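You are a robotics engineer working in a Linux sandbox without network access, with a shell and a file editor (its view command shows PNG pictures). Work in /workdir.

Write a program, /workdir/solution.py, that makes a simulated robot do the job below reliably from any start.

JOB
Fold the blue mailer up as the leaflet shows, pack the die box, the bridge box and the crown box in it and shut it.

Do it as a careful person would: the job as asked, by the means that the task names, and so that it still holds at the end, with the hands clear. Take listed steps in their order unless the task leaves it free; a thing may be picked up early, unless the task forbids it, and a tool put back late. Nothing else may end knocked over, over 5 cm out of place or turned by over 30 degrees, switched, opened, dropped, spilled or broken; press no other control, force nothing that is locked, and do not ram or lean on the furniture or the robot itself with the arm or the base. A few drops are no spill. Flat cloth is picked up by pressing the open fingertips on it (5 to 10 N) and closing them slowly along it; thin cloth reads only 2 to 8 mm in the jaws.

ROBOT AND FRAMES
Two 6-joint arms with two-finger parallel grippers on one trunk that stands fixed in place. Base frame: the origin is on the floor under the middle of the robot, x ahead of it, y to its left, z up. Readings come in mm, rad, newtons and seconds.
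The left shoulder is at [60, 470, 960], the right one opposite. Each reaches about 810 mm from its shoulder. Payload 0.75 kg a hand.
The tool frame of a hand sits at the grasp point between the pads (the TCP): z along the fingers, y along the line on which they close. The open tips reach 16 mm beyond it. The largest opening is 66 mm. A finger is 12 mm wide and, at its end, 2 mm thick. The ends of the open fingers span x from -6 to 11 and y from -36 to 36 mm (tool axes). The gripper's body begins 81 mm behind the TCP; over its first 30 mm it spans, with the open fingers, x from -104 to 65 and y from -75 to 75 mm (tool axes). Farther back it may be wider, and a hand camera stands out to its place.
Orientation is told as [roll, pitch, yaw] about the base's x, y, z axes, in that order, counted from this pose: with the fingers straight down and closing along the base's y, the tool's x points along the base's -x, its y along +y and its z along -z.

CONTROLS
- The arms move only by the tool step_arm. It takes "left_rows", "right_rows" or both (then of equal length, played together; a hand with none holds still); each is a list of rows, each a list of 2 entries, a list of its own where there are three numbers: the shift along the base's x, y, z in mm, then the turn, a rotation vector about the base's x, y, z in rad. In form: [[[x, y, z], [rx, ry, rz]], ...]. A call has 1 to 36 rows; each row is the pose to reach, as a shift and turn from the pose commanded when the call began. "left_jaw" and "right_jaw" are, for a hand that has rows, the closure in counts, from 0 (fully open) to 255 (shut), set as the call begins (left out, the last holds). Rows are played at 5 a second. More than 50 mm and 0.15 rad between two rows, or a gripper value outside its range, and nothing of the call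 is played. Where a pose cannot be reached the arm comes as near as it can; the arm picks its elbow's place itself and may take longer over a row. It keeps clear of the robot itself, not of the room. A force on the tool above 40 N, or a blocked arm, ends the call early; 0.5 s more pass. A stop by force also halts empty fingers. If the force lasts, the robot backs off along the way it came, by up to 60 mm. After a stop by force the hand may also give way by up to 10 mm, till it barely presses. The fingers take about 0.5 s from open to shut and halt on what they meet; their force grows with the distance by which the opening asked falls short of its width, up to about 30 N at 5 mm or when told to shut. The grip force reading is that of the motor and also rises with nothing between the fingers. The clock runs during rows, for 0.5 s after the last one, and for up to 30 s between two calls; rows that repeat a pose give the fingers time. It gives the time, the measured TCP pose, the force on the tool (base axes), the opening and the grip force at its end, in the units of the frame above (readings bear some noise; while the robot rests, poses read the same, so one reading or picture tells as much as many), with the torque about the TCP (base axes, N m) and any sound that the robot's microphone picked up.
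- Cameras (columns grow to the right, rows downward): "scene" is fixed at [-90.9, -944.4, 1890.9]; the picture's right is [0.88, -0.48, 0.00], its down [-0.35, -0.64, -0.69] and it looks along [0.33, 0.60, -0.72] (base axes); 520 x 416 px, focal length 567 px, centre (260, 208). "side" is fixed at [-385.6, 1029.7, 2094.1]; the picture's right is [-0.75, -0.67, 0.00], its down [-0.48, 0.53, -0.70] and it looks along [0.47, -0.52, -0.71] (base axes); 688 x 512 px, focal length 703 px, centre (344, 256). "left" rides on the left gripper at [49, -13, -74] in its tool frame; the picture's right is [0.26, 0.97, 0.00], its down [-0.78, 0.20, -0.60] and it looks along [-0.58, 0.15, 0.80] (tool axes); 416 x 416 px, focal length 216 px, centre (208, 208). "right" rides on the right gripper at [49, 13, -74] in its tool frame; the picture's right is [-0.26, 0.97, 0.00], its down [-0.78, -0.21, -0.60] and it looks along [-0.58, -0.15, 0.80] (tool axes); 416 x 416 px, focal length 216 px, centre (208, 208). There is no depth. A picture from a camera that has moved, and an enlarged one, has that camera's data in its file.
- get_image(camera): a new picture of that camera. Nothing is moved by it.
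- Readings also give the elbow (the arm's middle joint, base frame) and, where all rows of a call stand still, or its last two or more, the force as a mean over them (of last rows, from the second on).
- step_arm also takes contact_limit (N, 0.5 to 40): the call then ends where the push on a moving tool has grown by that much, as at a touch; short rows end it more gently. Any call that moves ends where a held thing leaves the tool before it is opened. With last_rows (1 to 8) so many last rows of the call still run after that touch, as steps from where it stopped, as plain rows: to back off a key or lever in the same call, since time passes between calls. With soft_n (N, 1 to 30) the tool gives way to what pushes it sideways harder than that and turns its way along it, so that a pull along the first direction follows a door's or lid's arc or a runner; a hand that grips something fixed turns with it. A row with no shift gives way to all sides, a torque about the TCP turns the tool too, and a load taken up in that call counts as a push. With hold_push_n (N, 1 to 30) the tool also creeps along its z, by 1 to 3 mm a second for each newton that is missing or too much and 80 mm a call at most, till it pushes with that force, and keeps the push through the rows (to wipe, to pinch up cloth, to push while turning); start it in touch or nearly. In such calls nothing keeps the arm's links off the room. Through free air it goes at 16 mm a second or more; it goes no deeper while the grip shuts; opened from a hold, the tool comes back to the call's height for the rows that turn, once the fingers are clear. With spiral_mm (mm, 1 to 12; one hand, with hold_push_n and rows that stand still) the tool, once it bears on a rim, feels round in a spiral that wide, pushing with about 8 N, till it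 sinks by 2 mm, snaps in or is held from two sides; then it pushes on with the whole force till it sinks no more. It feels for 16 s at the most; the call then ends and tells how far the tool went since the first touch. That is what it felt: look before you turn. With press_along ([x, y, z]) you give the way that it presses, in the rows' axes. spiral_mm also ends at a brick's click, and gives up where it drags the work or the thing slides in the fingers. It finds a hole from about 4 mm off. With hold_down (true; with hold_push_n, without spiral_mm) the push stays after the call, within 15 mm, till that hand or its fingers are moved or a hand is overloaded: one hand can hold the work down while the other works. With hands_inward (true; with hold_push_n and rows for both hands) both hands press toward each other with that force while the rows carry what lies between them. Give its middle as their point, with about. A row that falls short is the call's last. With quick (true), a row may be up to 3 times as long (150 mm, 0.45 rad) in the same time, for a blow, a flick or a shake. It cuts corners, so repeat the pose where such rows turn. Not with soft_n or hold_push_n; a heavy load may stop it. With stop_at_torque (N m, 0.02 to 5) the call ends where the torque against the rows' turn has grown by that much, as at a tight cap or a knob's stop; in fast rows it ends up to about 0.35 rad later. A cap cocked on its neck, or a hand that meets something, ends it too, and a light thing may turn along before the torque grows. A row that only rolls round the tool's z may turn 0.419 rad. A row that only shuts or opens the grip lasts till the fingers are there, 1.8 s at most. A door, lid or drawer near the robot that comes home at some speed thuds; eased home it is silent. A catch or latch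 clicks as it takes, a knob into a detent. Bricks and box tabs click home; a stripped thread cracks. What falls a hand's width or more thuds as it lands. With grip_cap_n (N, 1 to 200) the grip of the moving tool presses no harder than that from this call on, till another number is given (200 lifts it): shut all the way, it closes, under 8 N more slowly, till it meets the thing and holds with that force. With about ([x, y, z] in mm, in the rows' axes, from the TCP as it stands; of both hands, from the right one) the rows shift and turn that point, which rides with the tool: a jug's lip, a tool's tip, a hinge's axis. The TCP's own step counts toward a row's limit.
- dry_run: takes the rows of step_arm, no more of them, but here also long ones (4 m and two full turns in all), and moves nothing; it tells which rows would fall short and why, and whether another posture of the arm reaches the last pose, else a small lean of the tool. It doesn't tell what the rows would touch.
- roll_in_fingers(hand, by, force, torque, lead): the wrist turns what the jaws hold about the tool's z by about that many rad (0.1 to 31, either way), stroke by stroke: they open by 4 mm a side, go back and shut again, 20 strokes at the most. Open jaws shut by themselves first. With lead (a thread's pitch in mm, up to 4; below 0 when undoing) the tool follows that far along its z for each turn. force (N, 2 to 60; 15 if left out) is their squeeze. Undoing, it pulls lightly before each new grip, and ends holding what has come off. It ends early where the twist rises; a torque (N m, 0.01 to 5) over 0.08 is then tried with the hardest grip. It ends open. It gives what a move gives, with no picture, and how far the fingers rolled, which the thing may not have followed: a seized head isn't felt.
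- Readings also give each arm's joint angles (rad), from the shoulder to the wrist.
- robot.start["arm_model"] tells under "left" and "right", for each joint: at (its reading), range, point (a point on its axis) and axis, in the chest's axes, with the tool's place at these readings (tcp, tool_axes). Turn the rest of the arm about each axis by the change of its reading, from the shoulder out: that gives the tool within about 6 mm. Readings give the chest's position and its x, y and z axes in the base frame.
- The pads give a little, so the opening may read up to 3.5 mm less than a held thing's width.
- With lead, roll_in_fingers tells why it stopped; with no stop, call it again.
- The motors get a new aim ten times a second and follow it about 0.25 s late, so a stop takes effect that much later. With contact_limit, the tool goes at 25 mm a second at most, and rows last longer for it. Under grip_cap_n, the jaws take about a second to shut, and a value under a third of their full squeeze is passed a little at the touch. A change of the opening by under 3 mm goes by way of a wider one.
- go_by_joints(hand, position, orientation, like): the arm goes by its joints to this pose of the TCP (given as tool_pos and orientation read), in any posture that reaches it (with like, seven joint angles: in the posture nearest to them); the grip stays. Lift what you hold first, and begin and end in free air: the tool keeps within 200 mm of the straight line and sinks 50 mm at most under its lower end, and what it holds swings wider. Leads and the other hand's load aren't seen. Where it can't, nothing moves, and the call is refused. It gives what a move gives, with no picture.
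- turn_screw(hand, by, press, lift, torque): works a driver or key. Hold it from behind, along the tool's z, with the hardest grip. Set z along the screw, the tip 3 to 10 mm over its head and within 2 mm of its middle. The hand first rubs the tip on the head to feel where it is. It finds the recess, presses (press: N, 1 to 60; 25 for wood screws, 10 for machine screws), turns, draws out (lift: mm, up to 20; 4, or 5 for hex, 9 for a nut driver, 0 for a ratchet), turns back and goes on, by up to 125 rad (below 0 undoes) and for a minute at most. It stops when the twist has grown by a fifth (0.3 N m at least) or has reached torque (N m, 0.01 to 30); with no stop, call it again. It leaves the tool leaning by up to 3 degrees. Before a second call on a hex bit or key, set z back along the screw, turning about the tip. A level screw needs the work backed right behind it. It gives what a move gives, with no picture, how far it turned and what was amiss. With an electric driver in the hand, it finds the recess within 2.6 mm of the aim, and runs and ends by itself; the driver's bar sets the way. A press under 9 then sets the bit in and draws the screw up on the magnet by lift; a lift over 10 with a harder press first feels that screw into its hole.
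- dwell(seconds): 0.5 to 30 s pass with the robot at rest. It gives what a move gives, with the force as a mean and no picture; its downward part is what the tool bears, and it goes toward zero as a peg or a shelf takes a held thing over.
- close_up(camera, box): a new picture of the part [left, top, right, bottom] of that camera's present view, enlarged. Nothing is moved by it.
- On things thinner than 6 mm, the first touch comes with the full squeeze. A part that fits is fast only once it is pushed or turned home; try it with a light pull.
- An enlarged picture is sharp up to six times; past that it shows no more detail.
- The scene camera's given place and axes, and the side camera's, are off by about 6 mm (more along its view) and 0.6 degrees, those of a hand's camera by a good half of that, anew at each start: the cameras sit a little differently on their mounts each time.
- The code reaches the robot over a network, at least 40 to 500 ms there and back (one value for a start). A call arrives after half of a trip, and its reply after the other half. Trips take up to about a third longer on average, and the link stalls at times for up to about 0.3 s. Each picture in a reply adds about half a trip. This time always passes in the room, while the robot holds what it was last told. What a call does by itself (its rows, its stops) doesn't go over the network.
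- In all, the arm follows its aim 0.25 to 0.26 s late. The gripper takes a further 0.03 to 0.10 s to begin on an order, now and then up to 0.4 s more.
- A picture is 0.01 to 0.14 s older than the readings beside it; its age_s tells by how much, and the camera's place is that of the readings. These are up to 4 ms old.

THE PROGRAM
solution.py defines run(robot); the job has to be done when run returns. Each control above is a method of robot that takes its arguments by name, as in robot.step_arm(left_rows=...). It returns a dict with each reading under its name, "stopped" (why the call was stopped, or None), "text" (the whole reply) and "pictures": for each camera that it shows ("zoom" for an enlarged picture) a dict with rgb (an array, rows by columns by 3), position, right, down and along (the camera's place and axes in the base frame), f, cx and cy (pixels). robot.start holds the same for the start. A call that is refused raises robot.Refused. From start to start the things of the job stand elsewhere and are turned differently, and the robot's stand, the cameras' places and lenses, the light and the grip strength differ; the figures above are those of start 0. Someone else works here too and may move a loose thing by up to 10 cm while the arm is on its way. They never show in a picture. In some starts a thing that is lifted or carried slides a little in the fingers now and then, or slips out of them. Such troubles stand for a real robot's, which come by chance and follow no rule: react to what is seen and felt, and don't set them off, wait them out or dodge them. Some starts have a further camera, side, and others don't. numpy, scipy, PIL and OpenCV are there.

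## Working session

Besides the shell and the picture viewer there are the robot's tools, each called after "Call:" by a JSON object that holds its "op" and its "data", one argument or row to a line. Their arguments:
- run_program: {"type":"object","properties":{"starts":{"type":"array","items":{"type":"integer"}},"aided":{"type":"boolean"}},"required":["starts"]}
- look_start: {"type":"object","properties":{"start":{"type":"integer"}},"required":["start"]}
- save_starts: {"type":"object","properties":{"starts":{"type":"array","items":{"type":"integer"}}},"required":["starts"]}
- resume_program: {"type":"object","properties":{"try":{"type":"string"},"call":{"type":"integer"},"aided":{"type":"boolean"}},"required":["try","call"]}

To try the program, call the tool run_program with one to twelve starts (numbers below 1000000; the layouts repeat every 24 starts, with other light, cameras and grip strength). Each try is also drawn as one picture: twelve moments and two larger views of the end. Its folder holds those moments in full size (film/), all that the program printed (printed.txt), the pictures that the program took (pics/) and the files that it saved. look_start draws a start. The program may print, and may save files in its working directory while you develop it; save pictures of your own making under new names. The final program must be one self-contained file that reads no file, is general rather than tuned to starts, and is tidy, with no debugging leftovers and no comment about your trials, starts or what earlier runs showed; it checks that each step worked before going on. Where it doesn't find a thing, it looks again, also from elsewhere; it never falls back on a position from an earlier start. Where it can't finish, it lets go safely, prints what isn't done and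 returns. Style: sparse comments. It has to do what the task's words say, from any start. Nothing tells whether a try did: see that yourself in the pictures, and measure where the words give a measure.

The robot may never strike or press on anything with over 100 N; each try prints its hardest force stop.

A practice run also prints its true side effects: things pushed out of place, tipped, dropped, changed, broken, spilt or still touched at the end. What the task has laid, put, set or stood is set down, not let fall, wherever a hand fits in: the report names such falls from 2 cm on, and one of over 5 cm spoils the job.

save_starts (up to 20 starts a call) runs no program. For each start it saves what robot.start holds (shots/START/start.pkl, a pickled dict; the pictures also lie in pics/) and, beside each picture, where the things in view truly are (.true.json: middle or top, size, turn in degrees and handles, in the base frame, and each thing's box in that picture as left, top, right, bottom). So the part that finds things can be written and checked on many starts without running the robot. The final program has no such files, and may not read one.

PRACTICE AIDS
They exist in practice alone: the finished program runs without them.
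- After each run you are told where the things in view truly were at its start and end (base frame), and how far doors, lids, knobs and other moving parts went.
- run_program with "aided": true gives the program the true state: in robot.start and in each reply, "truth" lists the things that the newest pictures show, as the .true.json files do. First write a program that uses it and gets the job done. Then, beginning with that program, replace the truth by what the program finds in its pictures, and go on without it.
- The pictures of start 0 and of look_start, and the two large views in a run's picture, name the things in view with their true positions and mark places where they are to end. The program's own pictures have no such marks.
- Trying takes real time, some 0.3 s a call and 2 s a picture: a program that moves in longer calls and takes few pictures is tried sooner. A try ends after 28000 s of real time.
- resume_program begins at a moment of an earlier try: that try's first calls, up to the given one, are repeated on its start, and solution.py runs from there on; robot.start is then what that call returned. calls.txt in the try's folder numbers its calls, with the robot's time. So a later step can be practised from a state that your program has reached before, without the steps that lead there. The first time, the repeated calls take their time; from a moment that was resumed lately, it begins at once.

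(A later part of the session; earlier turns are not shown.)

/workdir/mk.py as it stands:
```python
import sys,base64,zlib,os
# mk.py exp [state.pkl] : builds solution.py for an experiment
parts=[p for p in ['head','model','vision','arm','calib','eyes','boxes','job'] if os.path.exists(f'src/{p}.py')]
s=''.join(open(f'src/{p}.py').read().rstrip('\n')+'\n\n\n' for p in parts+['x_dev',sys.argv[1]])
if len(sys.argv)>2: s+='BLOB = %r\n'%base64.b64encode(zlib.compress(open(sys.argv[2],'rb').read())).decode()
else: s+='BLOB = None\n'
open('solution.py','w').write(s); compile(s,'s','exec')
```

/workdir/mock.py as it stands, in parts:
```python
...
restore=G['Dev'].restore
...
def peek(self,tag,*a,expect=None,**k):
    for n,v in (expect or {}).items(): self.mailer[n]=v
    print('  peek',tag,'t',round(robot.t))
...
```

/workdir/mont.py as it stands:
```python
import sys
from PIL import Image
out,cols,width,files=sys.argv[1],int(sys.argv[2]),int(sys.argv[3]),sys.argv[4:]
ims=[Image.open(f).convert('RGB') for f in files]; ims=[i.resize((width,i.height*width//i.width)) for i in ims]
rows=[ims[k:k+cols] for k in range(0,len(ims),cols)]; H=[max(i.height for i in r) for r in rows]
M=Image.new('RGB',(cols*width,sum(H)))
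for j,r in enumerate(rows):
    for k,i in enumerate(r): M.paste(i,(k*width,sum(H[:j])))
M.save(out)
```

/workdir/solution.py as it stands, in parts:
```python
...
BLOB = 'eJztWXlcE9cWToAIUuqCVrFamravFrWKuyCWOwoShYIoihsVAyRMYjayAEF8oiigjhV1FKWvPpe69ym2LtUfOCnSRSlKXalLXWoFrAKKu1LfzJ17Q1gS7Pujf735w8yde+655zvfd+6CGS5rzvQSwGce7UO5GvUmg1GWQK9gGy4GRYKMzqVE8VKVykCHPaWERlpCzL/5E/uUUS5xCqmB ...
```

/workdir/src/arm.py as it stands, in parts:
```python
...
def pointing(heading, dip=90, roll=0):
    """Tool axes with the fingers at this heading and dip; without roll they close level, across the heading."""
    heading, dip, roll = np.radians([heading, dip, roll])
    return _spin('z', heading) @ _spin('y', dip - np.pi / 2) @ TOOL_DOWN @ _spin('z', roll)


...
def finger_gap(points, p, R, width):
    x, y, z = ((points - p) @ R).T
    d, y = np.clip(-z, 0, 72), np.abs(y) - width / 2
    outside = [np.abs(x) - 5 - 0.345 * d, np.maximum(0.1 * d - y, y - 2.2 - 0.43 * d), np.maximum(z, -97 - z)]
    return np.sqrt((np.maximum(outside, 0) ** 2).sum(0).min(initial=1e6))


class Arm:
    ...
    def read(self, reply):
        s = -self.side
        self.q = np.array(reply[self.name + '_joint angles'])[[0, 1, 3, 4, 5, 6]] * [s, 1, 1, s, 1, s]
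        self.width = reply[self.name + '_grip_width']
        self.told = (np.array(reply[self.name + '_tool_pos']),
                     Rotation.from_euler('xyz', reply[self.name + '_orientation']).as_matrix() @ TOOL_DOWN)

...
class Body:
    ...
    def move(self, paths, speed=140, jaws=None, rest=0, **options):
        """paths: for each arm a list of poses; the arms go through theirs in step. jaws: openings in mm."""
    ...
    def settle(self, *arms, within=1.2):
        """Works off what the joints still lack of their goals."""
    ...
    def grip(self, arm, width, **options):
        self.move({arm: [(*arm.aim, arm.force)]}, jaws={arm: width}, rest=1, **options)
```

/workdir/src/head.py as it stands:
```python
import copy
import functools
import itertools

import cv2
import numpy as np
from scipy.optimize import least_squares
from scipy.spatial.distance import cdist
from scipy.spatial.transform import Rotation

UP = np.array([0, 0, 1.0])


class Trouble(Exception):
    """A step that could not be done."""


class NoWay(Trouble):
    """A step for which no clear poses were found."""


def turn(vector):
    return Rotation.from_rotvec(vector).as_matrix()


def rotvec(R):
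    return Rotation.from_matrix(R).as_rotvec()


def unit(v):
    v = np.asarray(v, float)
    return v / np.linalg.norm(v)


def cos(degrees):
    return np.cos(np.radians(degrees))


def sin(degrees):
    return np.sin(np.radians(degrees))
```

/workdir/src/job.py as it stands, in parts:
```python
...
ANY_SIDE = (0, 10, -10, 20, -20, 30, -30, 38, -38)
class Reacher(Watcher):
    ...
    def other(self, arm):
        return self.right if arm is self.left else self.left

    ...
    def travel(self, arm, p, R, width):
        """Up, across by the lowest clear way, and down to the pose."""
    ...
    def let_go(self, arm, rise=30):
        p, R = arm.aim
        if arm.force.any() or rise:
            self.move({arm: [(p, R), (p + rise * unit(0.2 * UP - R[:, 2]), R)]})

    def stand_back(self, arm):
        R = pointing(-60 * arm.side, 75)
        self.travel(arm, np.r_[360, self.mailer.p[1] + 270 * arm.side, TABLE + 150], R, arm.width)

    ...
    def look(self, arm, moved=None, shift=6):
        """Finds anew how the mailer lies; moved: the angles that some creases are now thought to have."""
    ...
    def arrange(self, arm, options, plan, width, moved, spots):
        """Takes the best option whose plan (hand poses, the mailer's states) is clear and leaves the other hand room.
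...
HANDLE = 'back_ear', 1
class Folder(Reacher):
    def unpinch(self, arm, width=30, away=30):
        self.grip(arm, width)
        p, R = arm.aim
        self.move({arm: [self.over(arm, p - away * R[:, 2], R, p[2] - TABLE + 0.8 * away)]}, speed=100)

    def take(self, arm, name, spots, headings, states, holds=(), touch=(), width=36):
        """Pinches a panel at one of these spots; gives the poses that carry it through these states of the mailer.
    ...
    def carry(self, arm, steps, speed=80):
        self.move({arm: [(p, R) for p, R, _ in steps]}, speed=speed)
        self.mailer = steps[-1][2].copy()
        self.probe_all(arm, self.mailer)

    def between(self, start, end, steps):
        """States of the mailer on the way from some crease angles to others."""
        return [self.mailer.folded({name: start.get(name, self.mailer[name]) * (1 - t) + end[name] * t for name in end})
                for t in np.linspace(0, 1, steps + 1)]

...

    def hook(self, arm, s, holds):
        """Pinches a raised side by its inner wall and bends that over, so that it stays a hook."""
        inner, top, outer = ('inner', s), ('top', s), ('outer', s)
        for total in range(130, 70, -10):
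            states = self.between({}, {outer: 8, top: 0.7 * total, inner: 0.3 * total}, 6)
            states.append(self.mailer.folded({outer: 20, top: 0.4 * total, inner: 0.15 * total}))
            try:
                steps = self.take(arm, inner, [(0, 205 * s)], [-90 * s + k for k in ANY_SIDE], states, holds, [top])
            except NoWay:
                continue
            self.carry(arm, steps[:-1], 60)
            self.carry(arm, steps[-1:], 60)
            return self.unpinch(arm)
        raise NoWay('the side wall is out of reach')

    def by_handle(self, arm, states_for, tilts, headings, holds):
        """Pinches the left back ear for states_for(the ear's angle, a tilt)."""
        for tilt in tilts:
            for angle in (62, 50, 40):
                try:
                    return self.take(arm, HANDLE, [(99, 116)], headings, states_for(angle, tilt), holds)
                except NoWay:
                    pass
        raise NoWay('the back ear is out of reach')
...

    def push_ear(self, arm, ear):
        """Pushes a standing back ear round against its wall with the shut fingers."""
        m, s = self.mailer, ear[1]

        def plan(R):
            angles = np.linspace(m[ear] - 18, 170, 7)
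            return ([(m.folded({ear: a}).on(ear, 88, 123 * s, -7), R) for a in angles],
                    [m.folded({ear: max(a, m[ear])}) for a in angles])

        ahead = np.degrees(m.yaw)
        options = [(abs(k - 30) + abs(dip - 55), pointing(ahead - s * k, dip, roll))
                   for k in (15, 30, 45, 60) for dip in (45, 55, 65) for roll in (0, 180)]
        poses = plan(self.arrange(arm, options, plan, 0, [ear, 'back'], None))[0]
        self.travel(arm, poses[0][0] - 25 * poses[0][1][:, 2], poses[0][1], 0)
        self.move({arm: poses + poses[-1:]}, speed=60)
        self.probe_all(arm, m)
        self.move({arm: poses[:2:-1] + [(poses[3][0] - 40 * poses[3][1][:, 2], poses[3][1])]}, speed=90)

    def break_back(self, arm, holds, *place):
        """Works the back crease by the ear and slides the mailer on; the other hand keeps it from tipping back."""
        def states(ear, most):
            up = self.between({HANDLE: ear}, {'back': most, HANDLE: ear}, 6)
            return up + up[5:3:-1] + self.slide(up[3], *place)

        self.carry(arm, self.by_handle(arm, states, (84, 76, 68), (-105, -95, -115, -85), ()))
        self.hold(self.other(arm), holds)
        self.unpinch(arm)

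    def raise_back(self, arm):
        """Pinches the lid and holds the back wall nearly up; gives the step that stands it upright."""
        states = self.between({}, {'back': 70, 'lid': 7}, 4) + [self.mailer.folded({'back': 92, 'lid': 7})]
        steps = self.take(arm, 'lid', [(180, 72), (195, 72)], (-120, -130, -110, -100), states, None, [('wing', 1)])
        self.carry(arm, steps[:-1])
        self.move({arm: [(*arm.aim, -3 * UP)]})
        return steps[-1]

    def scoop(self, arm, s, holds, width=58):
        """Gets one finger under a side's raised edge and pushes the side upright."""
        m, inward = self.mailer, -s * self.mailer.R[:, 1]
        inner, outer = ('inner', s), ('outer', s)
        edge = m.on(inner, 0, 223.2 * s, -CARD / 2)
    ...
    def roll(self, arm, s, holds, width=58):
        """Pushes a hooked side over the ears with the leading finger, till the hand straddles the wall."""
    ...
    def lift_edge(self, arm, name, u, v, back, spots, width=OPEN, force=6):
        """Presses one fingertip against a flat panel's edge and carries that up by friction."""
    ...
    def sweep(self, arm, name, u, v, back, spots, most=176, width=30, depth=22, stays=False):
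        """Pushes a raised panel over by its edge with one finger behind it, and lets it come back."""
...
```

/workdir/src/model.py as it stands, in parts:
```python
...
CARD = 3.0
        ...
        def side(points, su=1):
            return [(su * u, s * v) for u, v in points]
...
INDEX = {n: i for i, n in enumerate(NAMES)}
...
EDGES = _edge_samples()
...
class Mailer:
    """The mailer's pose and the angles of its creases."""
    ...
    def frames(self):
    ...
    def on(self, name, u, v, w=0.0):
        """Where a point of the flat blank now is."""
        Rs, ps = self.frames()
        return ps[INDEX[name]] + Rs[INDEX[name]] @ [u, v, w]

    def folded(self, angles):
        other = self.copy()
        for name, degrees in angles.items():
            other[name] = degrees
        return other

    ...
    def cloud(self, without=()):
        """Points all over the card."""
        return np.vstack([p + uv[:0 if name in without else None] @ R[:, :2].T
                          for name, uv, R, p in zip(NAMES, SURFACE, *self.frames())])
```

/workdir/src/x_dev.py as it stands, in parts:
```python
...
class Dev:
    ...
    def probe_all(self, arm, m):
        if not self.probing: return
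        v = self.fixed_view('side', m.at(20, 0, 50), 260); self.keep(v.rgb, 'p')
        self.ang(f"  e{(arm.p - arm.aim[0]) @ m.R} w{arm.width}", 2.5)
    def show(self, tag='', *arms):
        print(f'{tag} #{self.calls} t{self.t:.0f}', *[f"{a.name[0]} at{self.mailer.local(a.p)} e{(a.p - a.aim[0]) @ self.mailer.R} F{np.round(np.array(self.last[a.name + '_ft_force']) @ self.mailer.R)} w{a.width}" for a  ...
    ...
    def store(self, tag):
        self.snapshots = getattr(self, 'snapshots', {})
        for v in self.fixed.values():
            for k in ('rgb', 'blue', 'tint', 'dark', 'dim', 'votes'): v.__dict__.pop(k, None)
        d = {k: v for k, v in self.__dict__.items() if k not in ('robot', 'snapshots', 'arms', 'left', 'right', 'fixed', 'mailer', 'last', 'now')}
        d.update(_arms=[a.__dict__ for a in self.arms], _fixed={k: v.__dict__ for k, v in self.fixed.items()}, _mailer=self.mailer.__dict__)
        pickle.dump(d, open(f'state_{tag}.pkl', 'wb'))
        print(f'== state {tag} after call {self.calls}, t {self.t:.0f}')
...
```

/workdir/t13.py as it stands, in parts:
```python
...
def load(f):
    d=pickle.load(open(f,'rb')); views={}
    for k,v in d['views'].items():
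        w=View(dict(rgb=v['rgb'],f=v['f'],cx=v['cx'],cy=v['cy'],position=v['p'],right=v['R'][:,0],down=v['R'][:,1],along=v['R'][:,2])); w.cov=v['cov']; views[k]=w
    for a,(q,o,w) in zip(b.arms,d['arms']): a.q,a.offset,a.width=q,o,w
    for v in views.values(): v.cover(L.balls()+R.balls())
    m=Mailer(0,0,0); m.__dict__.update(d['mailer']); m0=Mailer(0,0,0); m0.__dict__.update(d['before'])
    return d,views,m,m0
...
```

```bash
cd /workdir && tail -5 runs/044_start22/calls.txt | cut -c1-400; python -c "
from PIL import Image
im=Image.open('runs/044_start22/film.png'); print(im.size)
a=Image.open('runs/044_start22/film/10_263s.png'); print(a.size)
"; python mont.py o.png 2 1400 runs/044_start22/film/10_263s.png runs/044_start22/film/11_263s.png
```

```text
134 258.2 s step_arm
135 258.6 s get_image
136 260.7 s step_arm
137 261.0 s get_image
138 263.2 s step_arm
(1280, 1000)
(640, 400)
```

View /workdir/runs/044_start22/film.png

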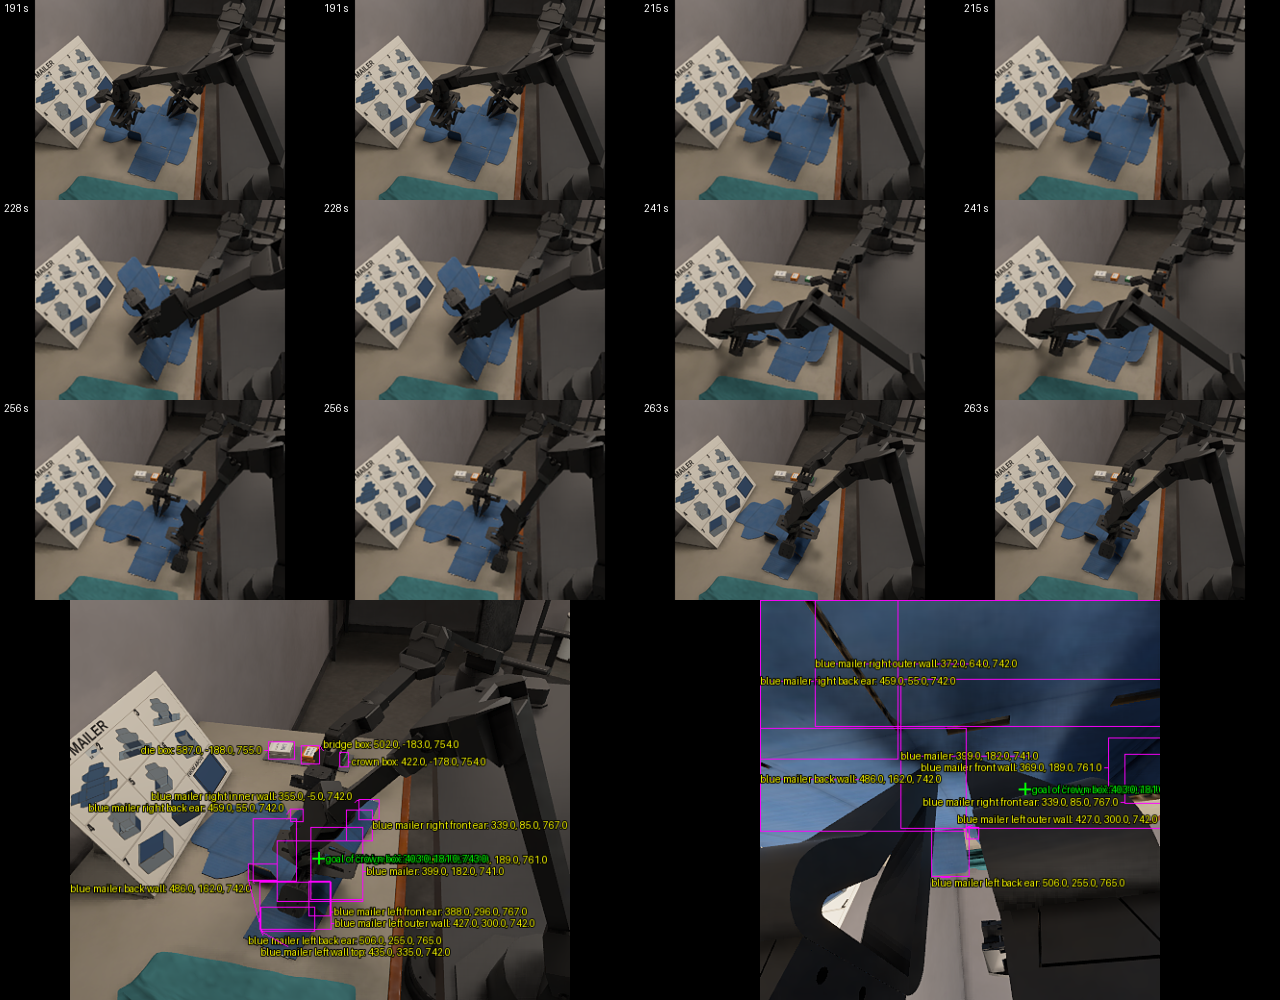

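```bash
cd /workdir
cat > t18.py <<'E'
import json,glob,numpy as np
exec(open('src/head.py').read()); exec(open('src/model.py').read())
from scipy.spatial.distance import cdist
def things(s):
    T={}
    for f in glob.glob(f'shots/{s}/pics/*.true.json'):
        d=json.load(open(f)); d=d if isinstance(d,list) else d.get('things',d)
        for t in d: T[t['name']]=t
    return T
if __name__=='__main__':
  T=things(0); print([ (k,{a:b for a,b in t.items() if a not in('name','box')}) for k,t in T.items() if 'mailer' not in k])
  for s in range(24):
    T=things(s); m=T.get('blue mailer',{})
    print(s,m.get('centre'),m.get('yaw',0)+90,*[(T[k]['centre'][:2],T[k]['yaw']) if k in T else None for k in('crown box','bridge box','die box')])
E
python t18.py
```

```text
[('die box', {'centre': [529.0, -16.0, 755.0], 'size': [50.0, 62.0, 20.0], 'yaw': -60.0, 'tilt': 0, 'foot_top_z': [745.0, 765.0]}), ('bridge box', {'centre': [452.0, -51.0, 754.0], 'size': [56.0, 38.0, 18.0], 'yaw': -66.0, 'tilt': 0, 'foot_top_z': [745.0, 763.0]}), ('crown box', {'centre': [379.0, -84.0, 754.0], 'size': [40.0, 40.0, 18.0], 'yaw': -72.0, 'tilt': 0, 'foot_top_z': [745.0, 763.0]})]
0 [394.0, 269.0, 741.0] 11.0 ([379.0, -84.0], -72.0) ([452.0, -51.0], -66.0) ([529.0, -16.0], -60.0)
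1 [328.0, 133.0, 741.0] 8.0 ([573.0, -40.0], 151.0) ([542.0, -114.0], 157.0) ([509.0, -193.0], 163.0)
2 [359.0, 93.0, 741.0] -28.0 ([393.0, -147.0], -130.0) ([460.0, -191.0], -124.0) ([530.0, -238.0], -118.0)
3 [399.0, 325.0, 741.0] 24.0 ([449.0, -31.0], -114.0) ([525.0, -55.0], -108.0) ([606.0, -81.0], -102.0)
4 [378.0, 133.0, 741.0] 19.0 ([390.0, -216.0], -65.0) ([458.0, -174.0], -59.0) ([531.0, -130.0], -53.0)
5 [389.0, 149.0, 741.0] 9.0 ([490.0, -212.0], -62.0) ([556.0, -167.0], -56.0) ([626.0, -119.0], -50.0)
6 [414.0, 211.0, 741.0] 23.0 ([661.0, -169.0], 28.0) ([616.0, -103.0], 34.0) ([568.0, -33.0], 41.0)
7 [403.0, 244.0, 741.0] -14.0 ([429.0, -64.0], -105.0) ([508.0, -76.0], -99.0) ([592.0, -89.0], -93.0)
8 [359.0, 112.0, 741.0] 11.0 ([440.0, -310.0], -69.0) ([511.0, -273.0], -63.0) ([586.0, -234.0], -56.0)
9 [364.0, 79.0, 741.0] 26.0 ([380.0, -228.0], -70.0) ([452.0, -193.0], -64.0) ([528.0, -155.0], -58.0)
10 [367.0, 187.0, 741.0] 5.0 ([647.0, -185.0], 100.0) ([570.0, -207.0], 106.0) ([488.0, -231.0], 112.0)
11 [357.0, 98.0, 741.0] -18.0 ([437.0, -217.0], -89.0) ([516.0, -207.0], -83.0) ([601.0, -196.0], -76.0)
12 [376.0, 167.0, 741.0] -39.0 ([456.0, -178.0], -110.0) ([534.0, -197.0], -104.0) ([616.0, -217.0], -98.0)
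13 [358.0, 154.0, 741.0] 19.0 ([574.0, -197.0], 8.0) ([555.0, -119.0], 14.0) ([534.0, -37.0], 20.0)
14 [378.0, 189.0, 741.0] -9.0 ([557.0, -139.0], 75.0) ([478.0, -128.0], 81.0) ([393.0, -116.0], 88.0)
15 [378.0, 190.0, 741.0] 2.0 ([448.0, -154.0], 73.0) ([370.0, -139.0], 79.0) ([286.0, -123.0], 85.0)
16 [342.0, 73.0, 741.0] -12.0 ([480.0, -174.0], -102.0) ([560.0, -182.0], -96.0) ([645.0, -190.0], -90.0)
17 [410.0, 302.0, 741.0] -21.0 ([604.0, -155.0], 84.0) ([524.0, -156.0], 90.0) ([439.0, -157.0], 96.0)
18 [397.0, 198.0, 741.0] 22.0 ([506.0, -196.0], 78.0) ([426.0, -188.0], 84.0) ([341.0, -181.0], 91.0)
19 [337.0, 310.0, 741.0] 24.0 ([373.0, 1.0], -129.0) ([440.0, -42.0], -123.0) ([512.0, -88.0], -116.0)
20 [372.0, 223.0, 741.0] 27.0 ([334.0, -169.0], -75.0) ([408.0, -140.0], -69.0) ([488.0, -110.0], -63.0)
21 [340.0, 311.0, 741.0] -25.0 ([528.0, 66.0], 176.0) ([532.0, -14.0], -178.0) ([536.0, -99.0], -171.0)
22 [374.0, 163.0, 741.0] 10.0 ([422.0, -178.0], -100.0) ([502.0, -183.0], -94.0) ([587.0, -188.0], -87.0)
23 [340.0, 135.0, 741.0] 19.0 ([492.0, -165.0], 74.0) ([413.0, -152.0], 80.0) ([330.0, -138.0], 87.0)
```

```bash
cd /workdir && cat > t19.py <<'E'
__name__='x'; exec(open('t18.py').read())
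def board(s):
    T=things(s); c=np.array([T[k]['centre'][:2] for k in('crown box','bridge box','die box')]); a=unit(c[2]-c[0]); mid=(c[0]+c[2])/2+a*3
    return np.array([mid+i*a+j*np.array([-a[1],a[0]]) for i in np.linspace(-122,122,25) for j in np.linspace(-43,43,9)])
for s in range(24):
    B=board(s); out=[]
    for x,yaw in((345,-25),(380,-25),(345,-10),(380,-10),(345,10),(380,10),(345,25),(380,25)):
        for y in range(400,-50,-5):
            if cdist(Mailer(x,y,np.radians(yaw)).cloud()[:,:2],B).min()<10: break
        out.append(y+5)
    print(s,*[f'{y:4d}' for y in out])
E
python t19.py
```

```text
0  230  240  205  220  210  225  205  225
1  200  195  155  185  120  115   70  150
2   90   75  110  150  140  145  140  120
3  225  215  185  180  245  250  240  255
4  115  125   95  105   85  105   85  110
5   95  115   55   70   25   50   30   55
6  215  215  170  190  130  140   80  180
7  190  185  145  220  215  220  220  215
8    0   15  -40  -20  -40  -25  -40  -25
9   90  105   70   80   70   85   65   85
10   30   40    5   10   20   30   15   30
11   50   55   15   60   50   55   55   60
12   80   70   35   35   95  105   90  110
13  210  220  185  190  125  130  190  205
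14  135  130  175  170  165  170  160  160
15  155  145  150  145  150  145  135  130
16   90   85   45   40   35   95   85   95
17  105  105   65  125  115  120  120  120
18  100  100  100  100  105  100   95   90
19  230  250  290  290  290  295  275  255
20  150  165  125  140  140  150  135  150
21  315  320  280  285  215  235  295  310
22   80   80   40  110  100  100  100  100
23  145  140  140  135  145  140  130  125
```

```bash
cd /workdir
python - <<'E'
import re
s=open('src/job.py').read()
def swap(name,new):
    global s
    i=s.index(f'    def {name}('); j=s.find('\n    def ',i+10); j=len(s) if j<0 else j+1
    s=s[:i]+new.strip('\n')+'\n\n'+s[j:]
swap('hook','''
    def hook(self, arm, s, holds):
        """Pinches a side by its inner wall, bends that over into a hook and then lifts the outer wall with it."""
        inner, top, outer = ('inner', s), ('top', s), ('outer', s)

        def bent(rise, total):
            return {outer: rise, top: 0.6 * total, inner: 0.4 * total}

        for total in range(150, 70, -10):
            rise = min(92, 0.47 * total + 26)
            states = self.between({}, bent(4, total), 4) + self.between(bent(4, total), bent(rise, total + 4 - rise), 5)[1:]
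            states.append(self.mailer.folded(bent(0.51 * rise, 0.5 * total)))
            try:
                steps = self.take(arm, inner, [(0, 205 * s)], [-90 * s + k for k in ANY_SIDE], states, holds,
                                  [top, ('front_ear', s), ('back_ear', s)])
            except NoWay:
                continue
            print('hook', total, rise)
            for part in (steps[:5], steps[5:-1], steps[-1:]):
                self.carry(arm, part, 60)
            return self.unpinch(arm)
        raise NoWay('the side wall is out of reach')
''')
swap('push_ear','''
    def push_ear(self, arm, ear):
        """Pushes a standing back ear round against its wall with the shut fingers."""
        m, s = self.mailer, ear[1]
        angles = np.r_[m[ear] - 16, np.linspace(m[ear], 178, 8)]
        rim = EDGES[EDGES[:, 0] == INDEX[ear], 1:3]

        def plan(R):
            poses = []
            for angle in angles:
                axes, origin = (part[INDEX[ear]] for part in m.folded({ear: angle}).frames())
                p = origin + axes @ [90, 121 * s, -CARD / 2 - 3]
                while finger_gap(origin + rim @ axes[:, :2].T, p, R, 0) < 1.5:
                    p = p - axes[:, 2]
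                poses.append((p, R))
            return poses, [m.folded({ear: max(a, m[ear])}) for a in angles]

        ahead = np.degrees(m.yaw)
        options = [(abs(k - 65) + abs(dip - 35) + roll / 20, pointing(ahead - s * k, dip, roll))
                   for k in (45, 55, 65, 75) for dip in (20, 28, 35, 45, 55) for roll in (0, 180)]
        poses = plan(self.arrange(arm, options, plan, 0, [ear, 'back'], None))[0]
        p, R = poses[0]
        self.travel(arm, p - 35 * R[:, 2], R, 0)
        for part in (poses[:5], poses[5:] + poses[-1:]):
            self.move({arm: part}, speed=60)
            self.probe_all(arm, m)
        self.move({arm: poses[:5:-1] + [(poses[6][0] - 70 * R[:, 2], R)]}, speed=80)

    def bar(self, arm, s, width=14):
        """Draws the front ear upright with the side of the fingers, and stays lying across both ears of this side."""
        m, ears = self.mailer, [('front_ear', s), ('back_ear', s)]
        angles = np.linspace(m['front'], 91, 4)

        def plan(R):
            down, ahead = (R[:, k] * np.sign(R[:, k] @ way) for k, way in ((0, -UP), (1, -m.R[:, 0])))
            keel = -24 * R[:, 2] + 13.6 * down + (width / 2 + 2.4) * ahead
            poses = [(m.folded({'front': a}).on(ears[0], -108, 129 * s) - keel, R) for a in angles]
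            return [(poses[0][0] + 14 * UP, R)] + poses, [m.folded({'front': a}) for a in (angles[0], *angles)]

        ahead = np.degrees(m.yaw)
        options = [(abs(k - 86) + abs(dip - 22) + roll / 20, pointing(ahead - s * k, dip, roll))
                   for k in (90, 82, 74, 66) for dip in (17, 22, 28, 34) for roll in (0, 180)]
        above, *poses = plan(self.arrange(arm, options, plan, width, ears, None))[0]
        self.travel(arm, *above, width)
        self.settle(arm)
        self.probe_all(arm, m)
        self.move({arm: [poses[0], (poses[0][0] - UP, above[1], -3 * UP)]}, speed=30)
        self.probe_all(arm, m)
        self.move({arm: [(p - UP, R, -3 * UP) for p, R in poses]}, speed=25)
        self.probe_all(arm, m)
        p, R = poses[-1]
        self.move({arm: [(p - UP, R, 2 * m.R[:, 0] - 5 * UP), (p - UP, R, -8 * UP)]}, speed=20, rest=1)
        self.probe_all(arm, m)
        m['front'] = 90
''')
swap('raise_back','''
    def raise_back(self, arm):
        """Pinches the lid and holds the back wall nearly up; gives the step that stands it upright."""
        states = self.between({}, {'back': 78, 'lid': 7}, 4) + [self.mailer.folded({'back': 88, 'lid': 7})]
        steps = self.take(arm, 'lid', [(180, 72), (195, 72)], (-120, -130, -110, -100), states, None, [('wing', 1)])
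        self.stand_back(self.other(arm))
        self.carry(arm, steps[:-1])
        self.move({arm: [(*arm.aim, -3 * UP)]})
        return steps[-1]
''')
open('src/job.py','w').write(s)
E
cat > src/e16.py <<'E'
class X(Dev, Folder): pass
def run(robot):
    b = X.__new__(X).restore(robot, BLOB); L, R = b.arms; o, t, i = [(k, 1) for k in ('outer', 'top', 'inner')]
    real = not hasattr(robot, 'cmd'); b.probing = False; b.T = {}
    base = [(-10, -45), (-15, -30), (0, -20), (0, -65)]
    b.break_back(L, base, 370, 150, 0.17); b.look(L, {"back": 30, HANDLE: 62}); b.store('half')
    b.lift_edge(L, i, 0, 223.2, (15, 20, 10, 25), base); b.look(L, {i: 28})
    b.sweep(L, i, 0, 223.2, (10, 15, 5, 20), base, most=118); b.look(L, {i: 53}); b.store('inner')
    b.probing = real
    b.hook(L, 1, base); b.look(L); b.store('hooked'); b.probing = False
    up = b.raise_back(L); b.look(R, {'back': 78, 'lid': 7}); b.store('back'); b.probing = real
    b.push_ear(R, ('back_ear', -1)); b.move({L: [(*up[:2], -3 * UP)]}, speed=50); b.look(R, {('back_ear', -1): 88, 'back': 88}); b.store('ear')
    b.bar(R, -1); b.store('barred'); b.let_go(L, 0); b.unpinch(L); b.look(L, {'lid': 0}); b.store('free')
    b.roll(L, 1, None); b.store('rolled')
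    b.grip(L, 0); b.show('sq', L); b.peek('squeezed', keep=True); b.store('squeezed')
E
python mk.py e16 runs/045_start22/state_twisted.pkl && time python mock.py 2>&1 | tail -40
```

```text
       Counter({'the joints': 8})
       Counter({'the joints': 5, 'the table': 3})
   MOCK call 180 right body on table 734
Traceback (most recent call last):
  File "/workdir/mock.py", line 79, in <module>
    G['run'](robot)
    ~~~~~~~~^^^^^^^
  File "solution.py", line 1543, in run
    b.break_back(L, base, 370, 150, 0.17); b.look(L, {"back": 30, HANDLE: 62}); b.store('half')
    ~~~~~~~~~~~~^^^^^^^^^^^^^^^^^^^^^^^^^
  File "solution.py", line 1286, in break_back
    self.hold(self.other(arm), holds)
    ~~~~~~~~~^^^^^^^^^^^^^^^^^^^^^^^^
  File "solution.py", line 1064, in hold
    raise NoWay('there is no place to hold the mailer down')
sol.NoWay: there is no place to hold the mailer down
real	0m2.378s
user	0m2.261s
sys	0m0.213s
```

```bash
cd /workdir && sed -i 's/base = \[.*/base = [(-10, -45), (15, -45), (25, -60), (25, -75), (20, -105), (0, -135)]/' src/e16.py && python mk.py e16 runs/045_start22/state_twisted.pkl && time python mock.py 2>&1 | tail -40 | cut -c1-220
```

```text
       Counter({'the joints': 8})
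       Counter({'the joints': 5, 'the table': 3})
   MOCK call 180 right body on table 734
  look t 30
     left z[0.0, -0.26, -0.97]>[0.0, -0.26, -0.97] x[-1.  0. -0.] other at[  -0.  -135.     3.6] z[0.29, 0.3, -0.91] gap 40
  look t 60
     left z[0.0, -0.17, -0.98]>[0.0, -0.17, -0.98] x[-1.  0. -0.] other at[  -0.  -135.     3.6] z[0.29, 0.3, -0.91] gap 40
  look t 77
       Counter({'the joints': 17, 'the table': 1})
     left z[0.0, -0.6, -0.8]>[0.0, 0.45, -0.89] x[-1. -0.  0.] other at[  -0.  -135.     8.2] z[0.26, 0.59, -0.77] gap 40
hook 140 91.8
  look t 111
     left z[-0.43, -0.87, -0.25]>[0.04, -0.87, -0.5] x[-0.7  0.5 -0.4] other at[  -0.  -135.     8.2] z[0.26, 0.59, -0.77] gap 133
  look t 133
       Counter({'the joints': 14, 'the table': 13, "body ('wing', -1)": 10, "finger ('wing', -1)": 3})
Traceback (most recent call last):
  File "/workdir/mock.py", line 79, in <module>
    G['run'](robot)
    ~~~~~~~~^^^^^^^
  File "solution.py", line 1549, in run
    b.push_ear(R, ('back_ear', -1)); b.move({L: [(*up[:2], -3 * UP)]}, speed=50); b.look(R, {('back_ear', -1): 88, 'back': 88}); b.store('ear')
    ~~~~~~~~~~^^^^^^^^^^^^^^^^^^^^^
  File "solution.py", line 1244, in push_ear
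    poses = plan(self.arrange(arm, options, plan, 0, [ear, 'back'], None))[0]
                 ~~~~~~~~~~~~^^^^^^^^^^^^^^^^^^^^^^^^^^^^^^^^^^^^^^^^^^^^
  File "solution.py", line 1468, in arrange
    try: return super().arrange(*a)
                ~~~~~~~~~~~~~~~^^^^
  File "solution.py", line 1104, in arrange
    raise NoWay(f'the hands cannot get at the {moved[0]}')
sol.NoWay: the hands cannot get at the ('back_ear', -1)
real	0m11.315s
user	0m11.239s
sys	0m0.251s
```

```bash
cd /workdir && python - <<'E'
s=open('src/job.py').read()
s=s.replace("[90, 121 * s, -CARD / 2 - 3]","[97, 122 * s, -CARD / 2 - 3]")
s=s.replace("""(abs(k - 65) + abs(dip - 35) + roll / 20, pointing(ahead - s * k, dip, roll))
                   for k in (45, 55, 65, 75) for dip in (20, 28, 35, 45, 55) for roll in (0, 180)]""","""(abs(k - 65) + abs(dip - 33) + abs(roll) / 20, pointing(ahead - s * k, dip, roll))
                   for k in (45, 55, 65, 75) for dip in (22, 28, 35, 45) for roll in (0, 45, -45, 90, -90)]""")
open('src/job.py','w').write(s)
E
python mk.py e16 runs/045_start22/state_twisted.pkl && time python mock.py 2>&1 | tail -n +13 | cut -c1-220
```

```text
     left z[-0.43, -0.87, -0.25]>[0.04, -0.87, -0.5] x[-0.7  0.5 -0.4] other at[  -0.  -135.     8.2] z[0.26, 0.59, -0.77] gap 133
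  look t 133
     right z[0.37, 0.8, -0.47]>[0.37, 0.8, -0.47] x[-0.2 -0.4 -0.9] other at[ 75.1  72.  121.9] z[-0.04, -0.87, -0.5] gap 106
  look t 156
     right z[0.0, 0.93, -0.37]>[0.0, 0.93, -0.37] x[ 0.  -0.4 -0.9] other at[ 53.7  72.  123.2] z[0.04, -0.87, -0.5] gap 106
  look t 176
     left z[0.21, -0.24, -0.95]>[0.21, -0.03, -0.98] x[1.  0.1 0.2] other at[ -2.9 -65.7  53.4] z[0.0, 0.93, -0.37] gap 99
[[-41.0, 93.0], [-29.0, 93.0], [-13.0, 94.0], [2.0, 93.0], [16.0, 89.0], [29.0, 83.0], [41.0, 76.0], [43.0, 65.0], [41.0, 54.0], [36.0, 43.0], [32.0, 28.0]]
  peek roll5 t 184
  peek roll7 t 186
  peek roll9 t 187
  peek rollNone t 188
  peek loose t 190
sq #262 t191 l at[-6.  84.8 27. ] e[0. 0. 0.] F[0. 0. 0.] w1.8
  peek squeezed t 191
real	0m12.955s
user	0m12.770s
sys	0m0.340s
```

Call:
{"op": "resume_program", "data": {
  "try": "045_start22",
  "call": 179,
  "aided": true
}}

```text
start 22: the program crashed; ended at 437 s after 40 calls; force stops 0; side effects: case mailer right side is still touched; picture: runs/054_start22/film.png
truly, at the start (base frame, mm): blue mailer middle [374.0, 163.0, 741.0], turned -80.0 degrees; die box middle [587.0, -188.0, 755.0], turned -87.0 degrees; blue mailer inside top [378.0, 164.0, 743.0], turned -80.0 degrees; bridge box middle [502.0, -183.0, 754.0], turned -94.0 degrees; crown box middle [422.0, -178.0, 754.0], turned -100.0 degrees; blue mailer front wall middle [286.0, 148.0, 741.0], turned to 0.0 degrees (shut 90.0, open 0.0); blue mailer right front ear middle [306.0, 40.0, 741.0], turned to -0.0 degrees (shut 90.0, open 0.0); blue mailer right outer wall middle [395.0, 44.0, 741.0], turned to -0.0 degrees (shut 90.0, open 0.0); blue mailer right wall top middle [401.0, 9.0, 741.0], turned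 to 0.0 degrees (shut 90.0, open 0.0); blue mailer back wall middle [461.0, 179.0, 741.0], turned to 0.0 degrees (shut 90.0, open 0.0); blue mailer left front ear middle [268.0, 256.0, 741.0], turned to -0.0 degrees (shut 90.0, open 0.0); blue mailer right back ear middle [479.0, 70.0, 741.0], turned to 0.0 degrees (shut 90.0, open 0.0); blue mailer left outer wall middle [353.0, 282.0, 741.0], turned to -0.0 degrees (shut 90.0, open 0.0); blue mailer right inner wall middle [407.0, -26.0, 741.0], turned to 0.0 degrees (shut 90.0, open 0.0); blue mailer left wall top middle [346.0, 318.0, 741.0], turned to 0.0 degrees (shut 90.0, open 0.0); blue mailer left back ear middle [441.0, 287.0, 741.0], turned to 0.0 degrees (shut 90.0, open 0.0)
truly, at the end (base frame, mm): blue mailer middle [372.0, 150.0, 741.0], turned -78.0 degrees; die box middle [587.0, -188.0, 755.0], turned -87.0 degrees; blue mailer inside top [376.0, 151.0, 743.0], turned -78.0 degrees; bridge box middle [502.0, -183.0, 754.0], turned -94.0 degrees; crown box middle [422.0, -178.0, 754.0], turned -100.0 degrees; blue mailer right wall top middle [404.0, -4.0, 741.0], turned to 1.0 degrees (shut 90.0, open 0.0); blue mailer right outer wall middle [397.0, 31.0, 741.0], turned to -0.1 degrees (shut 90.0, open 0.0); blue mailer right inner wall middle [411.0, -38.0, 742.0], turned to 0.5 degrees (shut 90.0, open 0.0); blue mailer right front ear middle [346.0, 53.0, 780.0], turned to 79.9 degrees (shut 90.0, open 0.0); blue mailer right back ear middle [476.0, 59.0, 758.0], turned to 0.7 degrees (shut 90.0, open 0.0); blue mailer left front ear middle [310.0, 229.0, 780.0], turned to 78.3 degrees (shut 90.0, open 0.0); blue mailer left back ear middle [423.0, 258.0, 777.0], turned to 63.6 degrees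 (shut 90.0, open 0.0); blue mailer front wall middle [305.0, 136.0, 771.0], turned to 67.8 degrees (shut 90.0, open 0.0); blue mailer back wall middle [455.0, 167.0, 758.0], turned to 30.8 degrees (shut 90.0, open 0.0); blue mailer left outer wall middle [348.0, 268.0, 742.0], turned to 0.6 degrees (shut 90.0, open 0.0); blue mailer right lid wing middle [549.0, 83.0, 803.0], turned to 0.6 degrees (shut 90.0, open 0.0)
truly, parts that move: blue mailer front wall turns from 90 (shut) to 0 (open) degrees: 0 at the start, 0 to 68.5 on the way, 67.8 at the end; blue mailer right front ear turns from 90 (shut) to 0 (open) degrees: -0 at the start, -0 to 80 on the way, 79.9 at the end; blue mailer right outer wall turns from 90 (shut) to 0 (open) degrees: -0 at the start, -0.3 to -0 on the way, -0.1 at the end; blue mailer right wall top turns from 90 (shut) to 0 (open) degrees: 0 at the start, -0.3 to 1 on the way, 1 at the end; blue mailer back wall turns from 90 (shut) to 0 (open) degrees: 0 at the start, 0 to 42.1 on the way, 30.8 at the end; blue mailer left front ear turns from 90 (shut) to 0 (open) degrees: -0 at the start, -0 to 78.3 on the way, 78.3 at the end; blue mailer right back ear turns from 90 (shut) to 0 (open) degrees: 0 at the start, 0 to 0.8 on the way, 0.7 at the end; blue mailer left outer wall turns from 90 (shut) to 0 (open) degrees: -0 at the start, -0 to 0.6 on the way, 0.6 at the end
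       Counter({'the joints': 8})
       Counter({'the joints': 5, 'the table': 3})
  saw z17 #195 t380 [374.2 148.8] 11.1 e[ 1.2 -2.2  0.5] 0.1 0.87 fr=68 ba=31 lfe=80(78) lbe=64 rfe=80
== state half after call 195, t 380
     left z[-0.0, -0.26, -0.97]>[-0.0, -0.26, -0.97] x[-1.  0.  0.] other at[   0.  -135.     3.6] z[0.3, 0.29, -0.91] gap 39
  saw z18 #209 t414 [373.2 147.6] 11.3 e[ 1.2 -2.4 -0.5] -0.7 0.87
     left z[-0.0, -0.17, -0.98]>[-0.0, -0.17, -0.98] x[-1.  0.  0.] other at[   0.8 -134.1    3.6] z[0.31, 0.29, -0.91] gap 39
  saw z19 #219 t436 [373.6 148.1] 11.3 e[ 1.6 -1.9  0.5] -0.7 0.83 lfe=83(78) li=14?
== state inner after call 219, t 436
       Counter({'the joints': 17, 'the table': 1})
       Counter({'the joints': 16, 'the table': 2})
       Counter({'the joints': 14, 'the table': 4})
       Counter({'the joints': 12, 'the table': 6})
       Counter({'the joints': 11, 'the table': 7})
       Counter({'the joints': 11, 'the table': 7})
       Counter({'the joints': 12, 'the table': 6})
       Counter({'the joints': 12, 'the table': 6})
Traceback (most recent call last):
  File "solution.py", line 1547, in run
    b.hook(L, 1, base); b.look(L); b.store('hooked'); b.probing = False
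    ~~~~~~^^^^^^^^^^^^
  File "solution.py", line 1192, in hook
    raise NoWay('the side wall is out of reach')
<run_path>.NoWay: the side wall is out of reach
```

```bash
cd /workdir && cat > src/e17.py <<'E'
class X(Dev, Folder): pass
def run(robot):
    b = X.__new__(X).restore(robot, BLOB); L, R = b.arms; o, t, i = [(k, 1) for k in ('outer', 'top', 'inner')]
    real = not hasattr(robot, 'cmd'); b.probing = real; b.T = {}
    base = [(-10, -45), (15, -45), (25, -60), (25, -75), (20, -105), (0, -135)]
    for back in (15, 25, 35, 5):
        b.lift_edge(L, i, 0, 223.2, (back,), base); b.peek('lift', hands=[L], expect={i: 28}); b.show('', L)
        if b.mailer[i] > 12: break
    else: return
    b.probing = False
    b.sweep(L, i, 0, 223.2, (10, 15, 5, 20), base, most=118); b.look(L, {i: 53}); b.store('inner')
    b.probing = real
    b.hook(L, 1, base); b.look(L); b.store('hooked'); b.probing = False
    up = b.raise_back(L); b.look(R, {'back': 78, 'lid': 7}); b.store('back'); b.probing = real
    b.push_ear(R, ('back_ear', -1)); b.move({L: [(*up[:2], -3 * UP)]}, speed=50); b.look(R, {('back_ear', -1): 88, 'back': 88}); b.store('ear')
    b.bar(R, -1); b.store('barred'); b.let_go(L, 0); b.unpinch(L); b.look(L, {'lid': 0}); b.store('free')
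    b.roll(L, 1, None); b.store('rolled')
    b.grip(L, 0); b.show('sq', L); b.peek('squeezed', keep=True); b.store('squeezed')
E
python mk.py e17 runs/054_start22/state_half.pkl
```

```text
(no output)
```

Call:
{"op": "resume_program", "data": {
  "try": "054_start22",
  "call": 195,
  "aided": true
}}

```text
start 22: the program ran to its end; ended at 631 s after 128 calls; force stops 0; side effects: case mailer left side is still touched; case mailer left inner is still touched; case mailer right front ear is still touched; case mailer right back ear is still touched; picture: runs/055_start22/film.png
truly, at the start (base frame, mm): blue mailer middle [374.0, 163.0, 741.0], turned -80.0 degrees; die box middle [587.0, -188.0, 755.0], turned -87.0 degrees; blue mailer inside top [378.0, 164.0, 743.0], turned -80.0 degrees; bridge box middle [502.0, -183.0, 754.0], turned -94.0 degrees; crown box middle [422.0, -178.0, 754.0], turned -100.0 degrees; blue mailer front wall middle [286.0, 148.0, 741.0], turned to 0.0 degrees (shut 90.0, open 0.0); blue mailer right front ear middle [306.0, 40.0, 741.0], turned to -0.0 degrees (shut 90.0, open 0.0); blue mailer right outer wall middle [395.0, 44.0, 741.0], turned to -0.0 degrees (shut 90.0, open 0.0); blue mailer right wall top middle [401.0, 9.0, 741.0], turned to 0.0 degrees (shut 90.0, open 0.0); blue mailer back wall middle [461.0, 179.0, 741.0], turned to 0.0 degrees (shut 90.0, open 0.0); blue mailer left front ear middle [268.0, 256.0, 741.0], turned to -0.0 degrees (shut 90.0, open 0.0); blue mailer right back ear middle [479.0, 70.0, 741.0], turned to 0.0 degrees (shut 90.0, open 0.0); blue mailer left outer wall middle [353.0, 282.0, 741.0], turned to -0.0 degrees (shut 90.0, open 0.0); blue mailer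 right inner wall middle [407.0, -26.0, 741.0], turned to 0.0 degrees (shut 90.0, open 0.0); blue mailer left wall top middle [346.0, 318.0, 741.0], turned to 0.0 degrees (shut 90.0, open 0.0); blue mailer left back ear middle [441.0, 287.0, 741.0], turned to 0.0 degrees (shut 90.0, open 0.0)
truly, at the end (base frame, mm): blue mailer middle [368.0, 158.0, 741.0], turned -79.0 degrees; die box middle [587.0, -188.0, 755.0], turned -87.0 degrees; blue mailer inside top [372.0, 159.0, 743.0], turned -79.0 degrees; bridge box middle [502.0, -183.0, 754.0], turned -94.0 degrees; crown box middle [422.0, -178.0, 754.0], turned -100.0 degrees; blue mailer left inner wall middle [352.0, 239.0, 778.0], turned to 120.9 degrees (shut 90.0, open 0.0); blue mailer left outer wall middle [350.0, 245.0, 774.0], turned to 90.4 degrees (shut 90.0, open 0.0); blue mailer left front ear middle [321.0, 236.0, 772.0], turned to 89.9 degrees (shut 90.0, open 0.0); blue mailer left wall top middle [351.0, 242.0, 808.0], turned to 58.6 degrees (shut 90.0, open 0.0); blue mailer right front ear middle [355.0, 60.0, 772.0], turned to 69.6 degrees (shut 90.0, open 0.0); blue mailer right back ear middle [419.0, 82.0, 775.0], turned to 88.2 degrees (shut 90.0, open 0.0); blue mailer left back ear middle [385.0, 249.0, 775.0], turned to 90.0 degrees (shut 90.0, open 0.0); blue mailer right outer wall middle [392.0, 40.0, 742.0], turned to 0.4 degrees (shut 90.0, open 0.0); blue mailer right lid wing middle [456.0, 73.0, 861.0], turned to 0.5 degrees (shut 90.0, open 0.0); blue mailer front wall middle [313.0, 147.0, 774.0], turned to 91.2 degrees (shut 90.0, open 0.0); blue mailer back wall middle [427.0, 170.0, 774.0], turned to 83.4 degrees (shut 90.0, open 0.0)
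truly, parts that move: blue mailer front wall turns from 90 (shut) to 0 (open) degrees: 0 at the start, 0 to 91.2 on the way, 91.2 at the end; blue mailer right front ear turns from 90 (shut) to 0 (open) degrees: -0 at the start, -0 to 81.7 on the way, 69.6 at the end; blue mailer right outer wall turns from 90 (shut) to 0 (open) degrees: -0 at the start, -0.3 to 0.5 on the way, 0.4 at the end; blue mailer right wall top turns from 90 (shut) to 0 (open) degrees: 0 at the start, -0.3 to 1.1 on the way, 0.8 at the end; blue mailer back wall turns from 90 (shut) to 0 (open) degrees: 0 at the start, 0 to 83.4 on the way, 83.4 at the end; blue mailer left front ear turns from 90 (shut) to 0 (open) degrees: -0 at the start, -0 to 98 on the way, 89.9 at the end; blue mailer right back ear turns from 90 (shut) to 0 (open) degrees: 0 at the start, 0 to 172 on the way, 88.2 at the end; blue mailer left outer wall turns from 90 (shut) to 0 (open) degrees: -0 at the start, -0 to 93.4 on the way, 90.4 at the end
47 l at[ -0.5 198.6  83.7] e[-0.2 -0.2 -0.8] F[ 6. -2. -4.] w65.8
     left z[-0.0, -0.17, -0.98]>[-0.0, -0.17, -0.98] x[-1.  0.  0.] other at[   1.1 -134.2    3.6] z[0.31, 0.29, -0.91] gap 38
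  saw z21 #242 t466 [372.7 146.4] 11.5 e[ 0.7 -2.6  0.5] -0.5 0.87 li=52?
== state inner after call 242, t 466
       Counter({'the joints': 18})
     left z[0.0, -0.62, -0.78]>[0.0, 0.45, -0.89] x[-1. -0.  0.] other at[   0.  -135.     8.2] z[0.29, 0.58, -0.77] gap 40
hook 140 91.8
  saw z22 #258 t508 [374.4 148.3] 11.3 e[ 0.4 -1.7  0.5] -0.7 0.74 lfe=80(85) lbe=64(83) lo=45 lt=39(2) li=25(63)
== state hooked after call 258, t 508
     left z[-0.56, -0.77, -0.31]>[0.06, -0.77, -0.64] x[ 0.7 -0.6  0.4] other at[  -1.6 -136.4    8.2] z[0.29, 0.58, -0.77] gap 136
  saw z23 #271 t539 [373.8 148.6] 11.6 e[ 1.8 -1.4  0.5] -0.4 0.67 ba=75 li=10 lfe=81(85) lbe=64(83) lt=40(2) li=26(63)
== state back after call 271, t 539
     right z[0.37, 0.8, -0.47]>[0.37, 0.8, -0.47] x[-0.2 -0.4 -0.9] other at[ 76.   71.1 121.9] z[-0.06, -0.77, -0.64] gap 104
  saw z24 #281 t566 [370.8 148.6] 11.5 e[ 1.8 -1.4 -0.5] -0.5 0.64 ba=83 lbe=64(83) lt=40(2) li=26(63) rbe=96?
== state ear after call 281, t 566
     right z[-0.0, 0.93, -0.37]>[-0.0, 0.93, -0.37] x[-0.  -0.4 -0.9] other at[ 57.3  70.8 123.2] z[0.05, -0.77, -0.64] gap 103
== state barred after call 289, t 585
  saw z25 #296 t598 [368.5 148.3] 11.5 e[ 0.5 -1.7  0.5] -0.5 0.74 fr=91 li=1 li=26(63)
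== state free after call 296, t 598
     left z[0.21, -0.24, -0.95]>[0.21, -0.03, -0.98] x[1.  0.1 0.2] other at[ -0.5 -64.6  53.4] z[0.0, 0.93, -0.37] gap 99
[[-50.0, 93.0], [-38.0, 93.0], [-21.0, 96.0], [-3.0, 95.0], [13.0, 91.0], [28.0, 85.0], [41.0, 76.0], [43.0, 65.0], [41.0, 54.0], [36.0, 43.0], [32.0, 28.0]]
   roll5 [368.0, 150.0, 741.0] -78.0 0 fw=91 lbe=85 lfe=88 liw=76 llw=1 low=70 lwt=4 rbe=97 rfe=81
   roll7 [368.0, 150.0, 741.0] -78.0 0 fw=91 lbe=88 lfe=89 liw=89 llw=1 low=83 lwt=6 rbe=97 rfe=81
   roll9 [368.0, 150.0, 741.0] -78.0 0 fw=91 lbe=88 lfe=89 liw=111 llw=1 low=83 lwt=8 rbe=97 rfe=81
   rollNone [368.0, 150.0, 741.0] -78.0 0 fw=91 lbe=90 lfe=90 liw=134 low=90 lwt=11 rbe=97 rfe=81
   loose [368.0, 159.0, 741.0] -79.0 0 fw=91 lbe=90 lfe=90 liw=127 low=90 lwt=39 rbe=88 rfe=70
== state rolled after call 318, t 624
sq #319 t628 l at[-4.5 91.3 26. ] e[ 1.5  6.5 -1. ] F[-1.  3.  7.] w8.2
   squeezed [368.0, 158.0, 741.0] -79.0 0 fw=91 lbe=90 lfe=90 liw=121 low=90 lwt=58 rbe=88 rfe=70
== state squeezed after call 323, t 628
```

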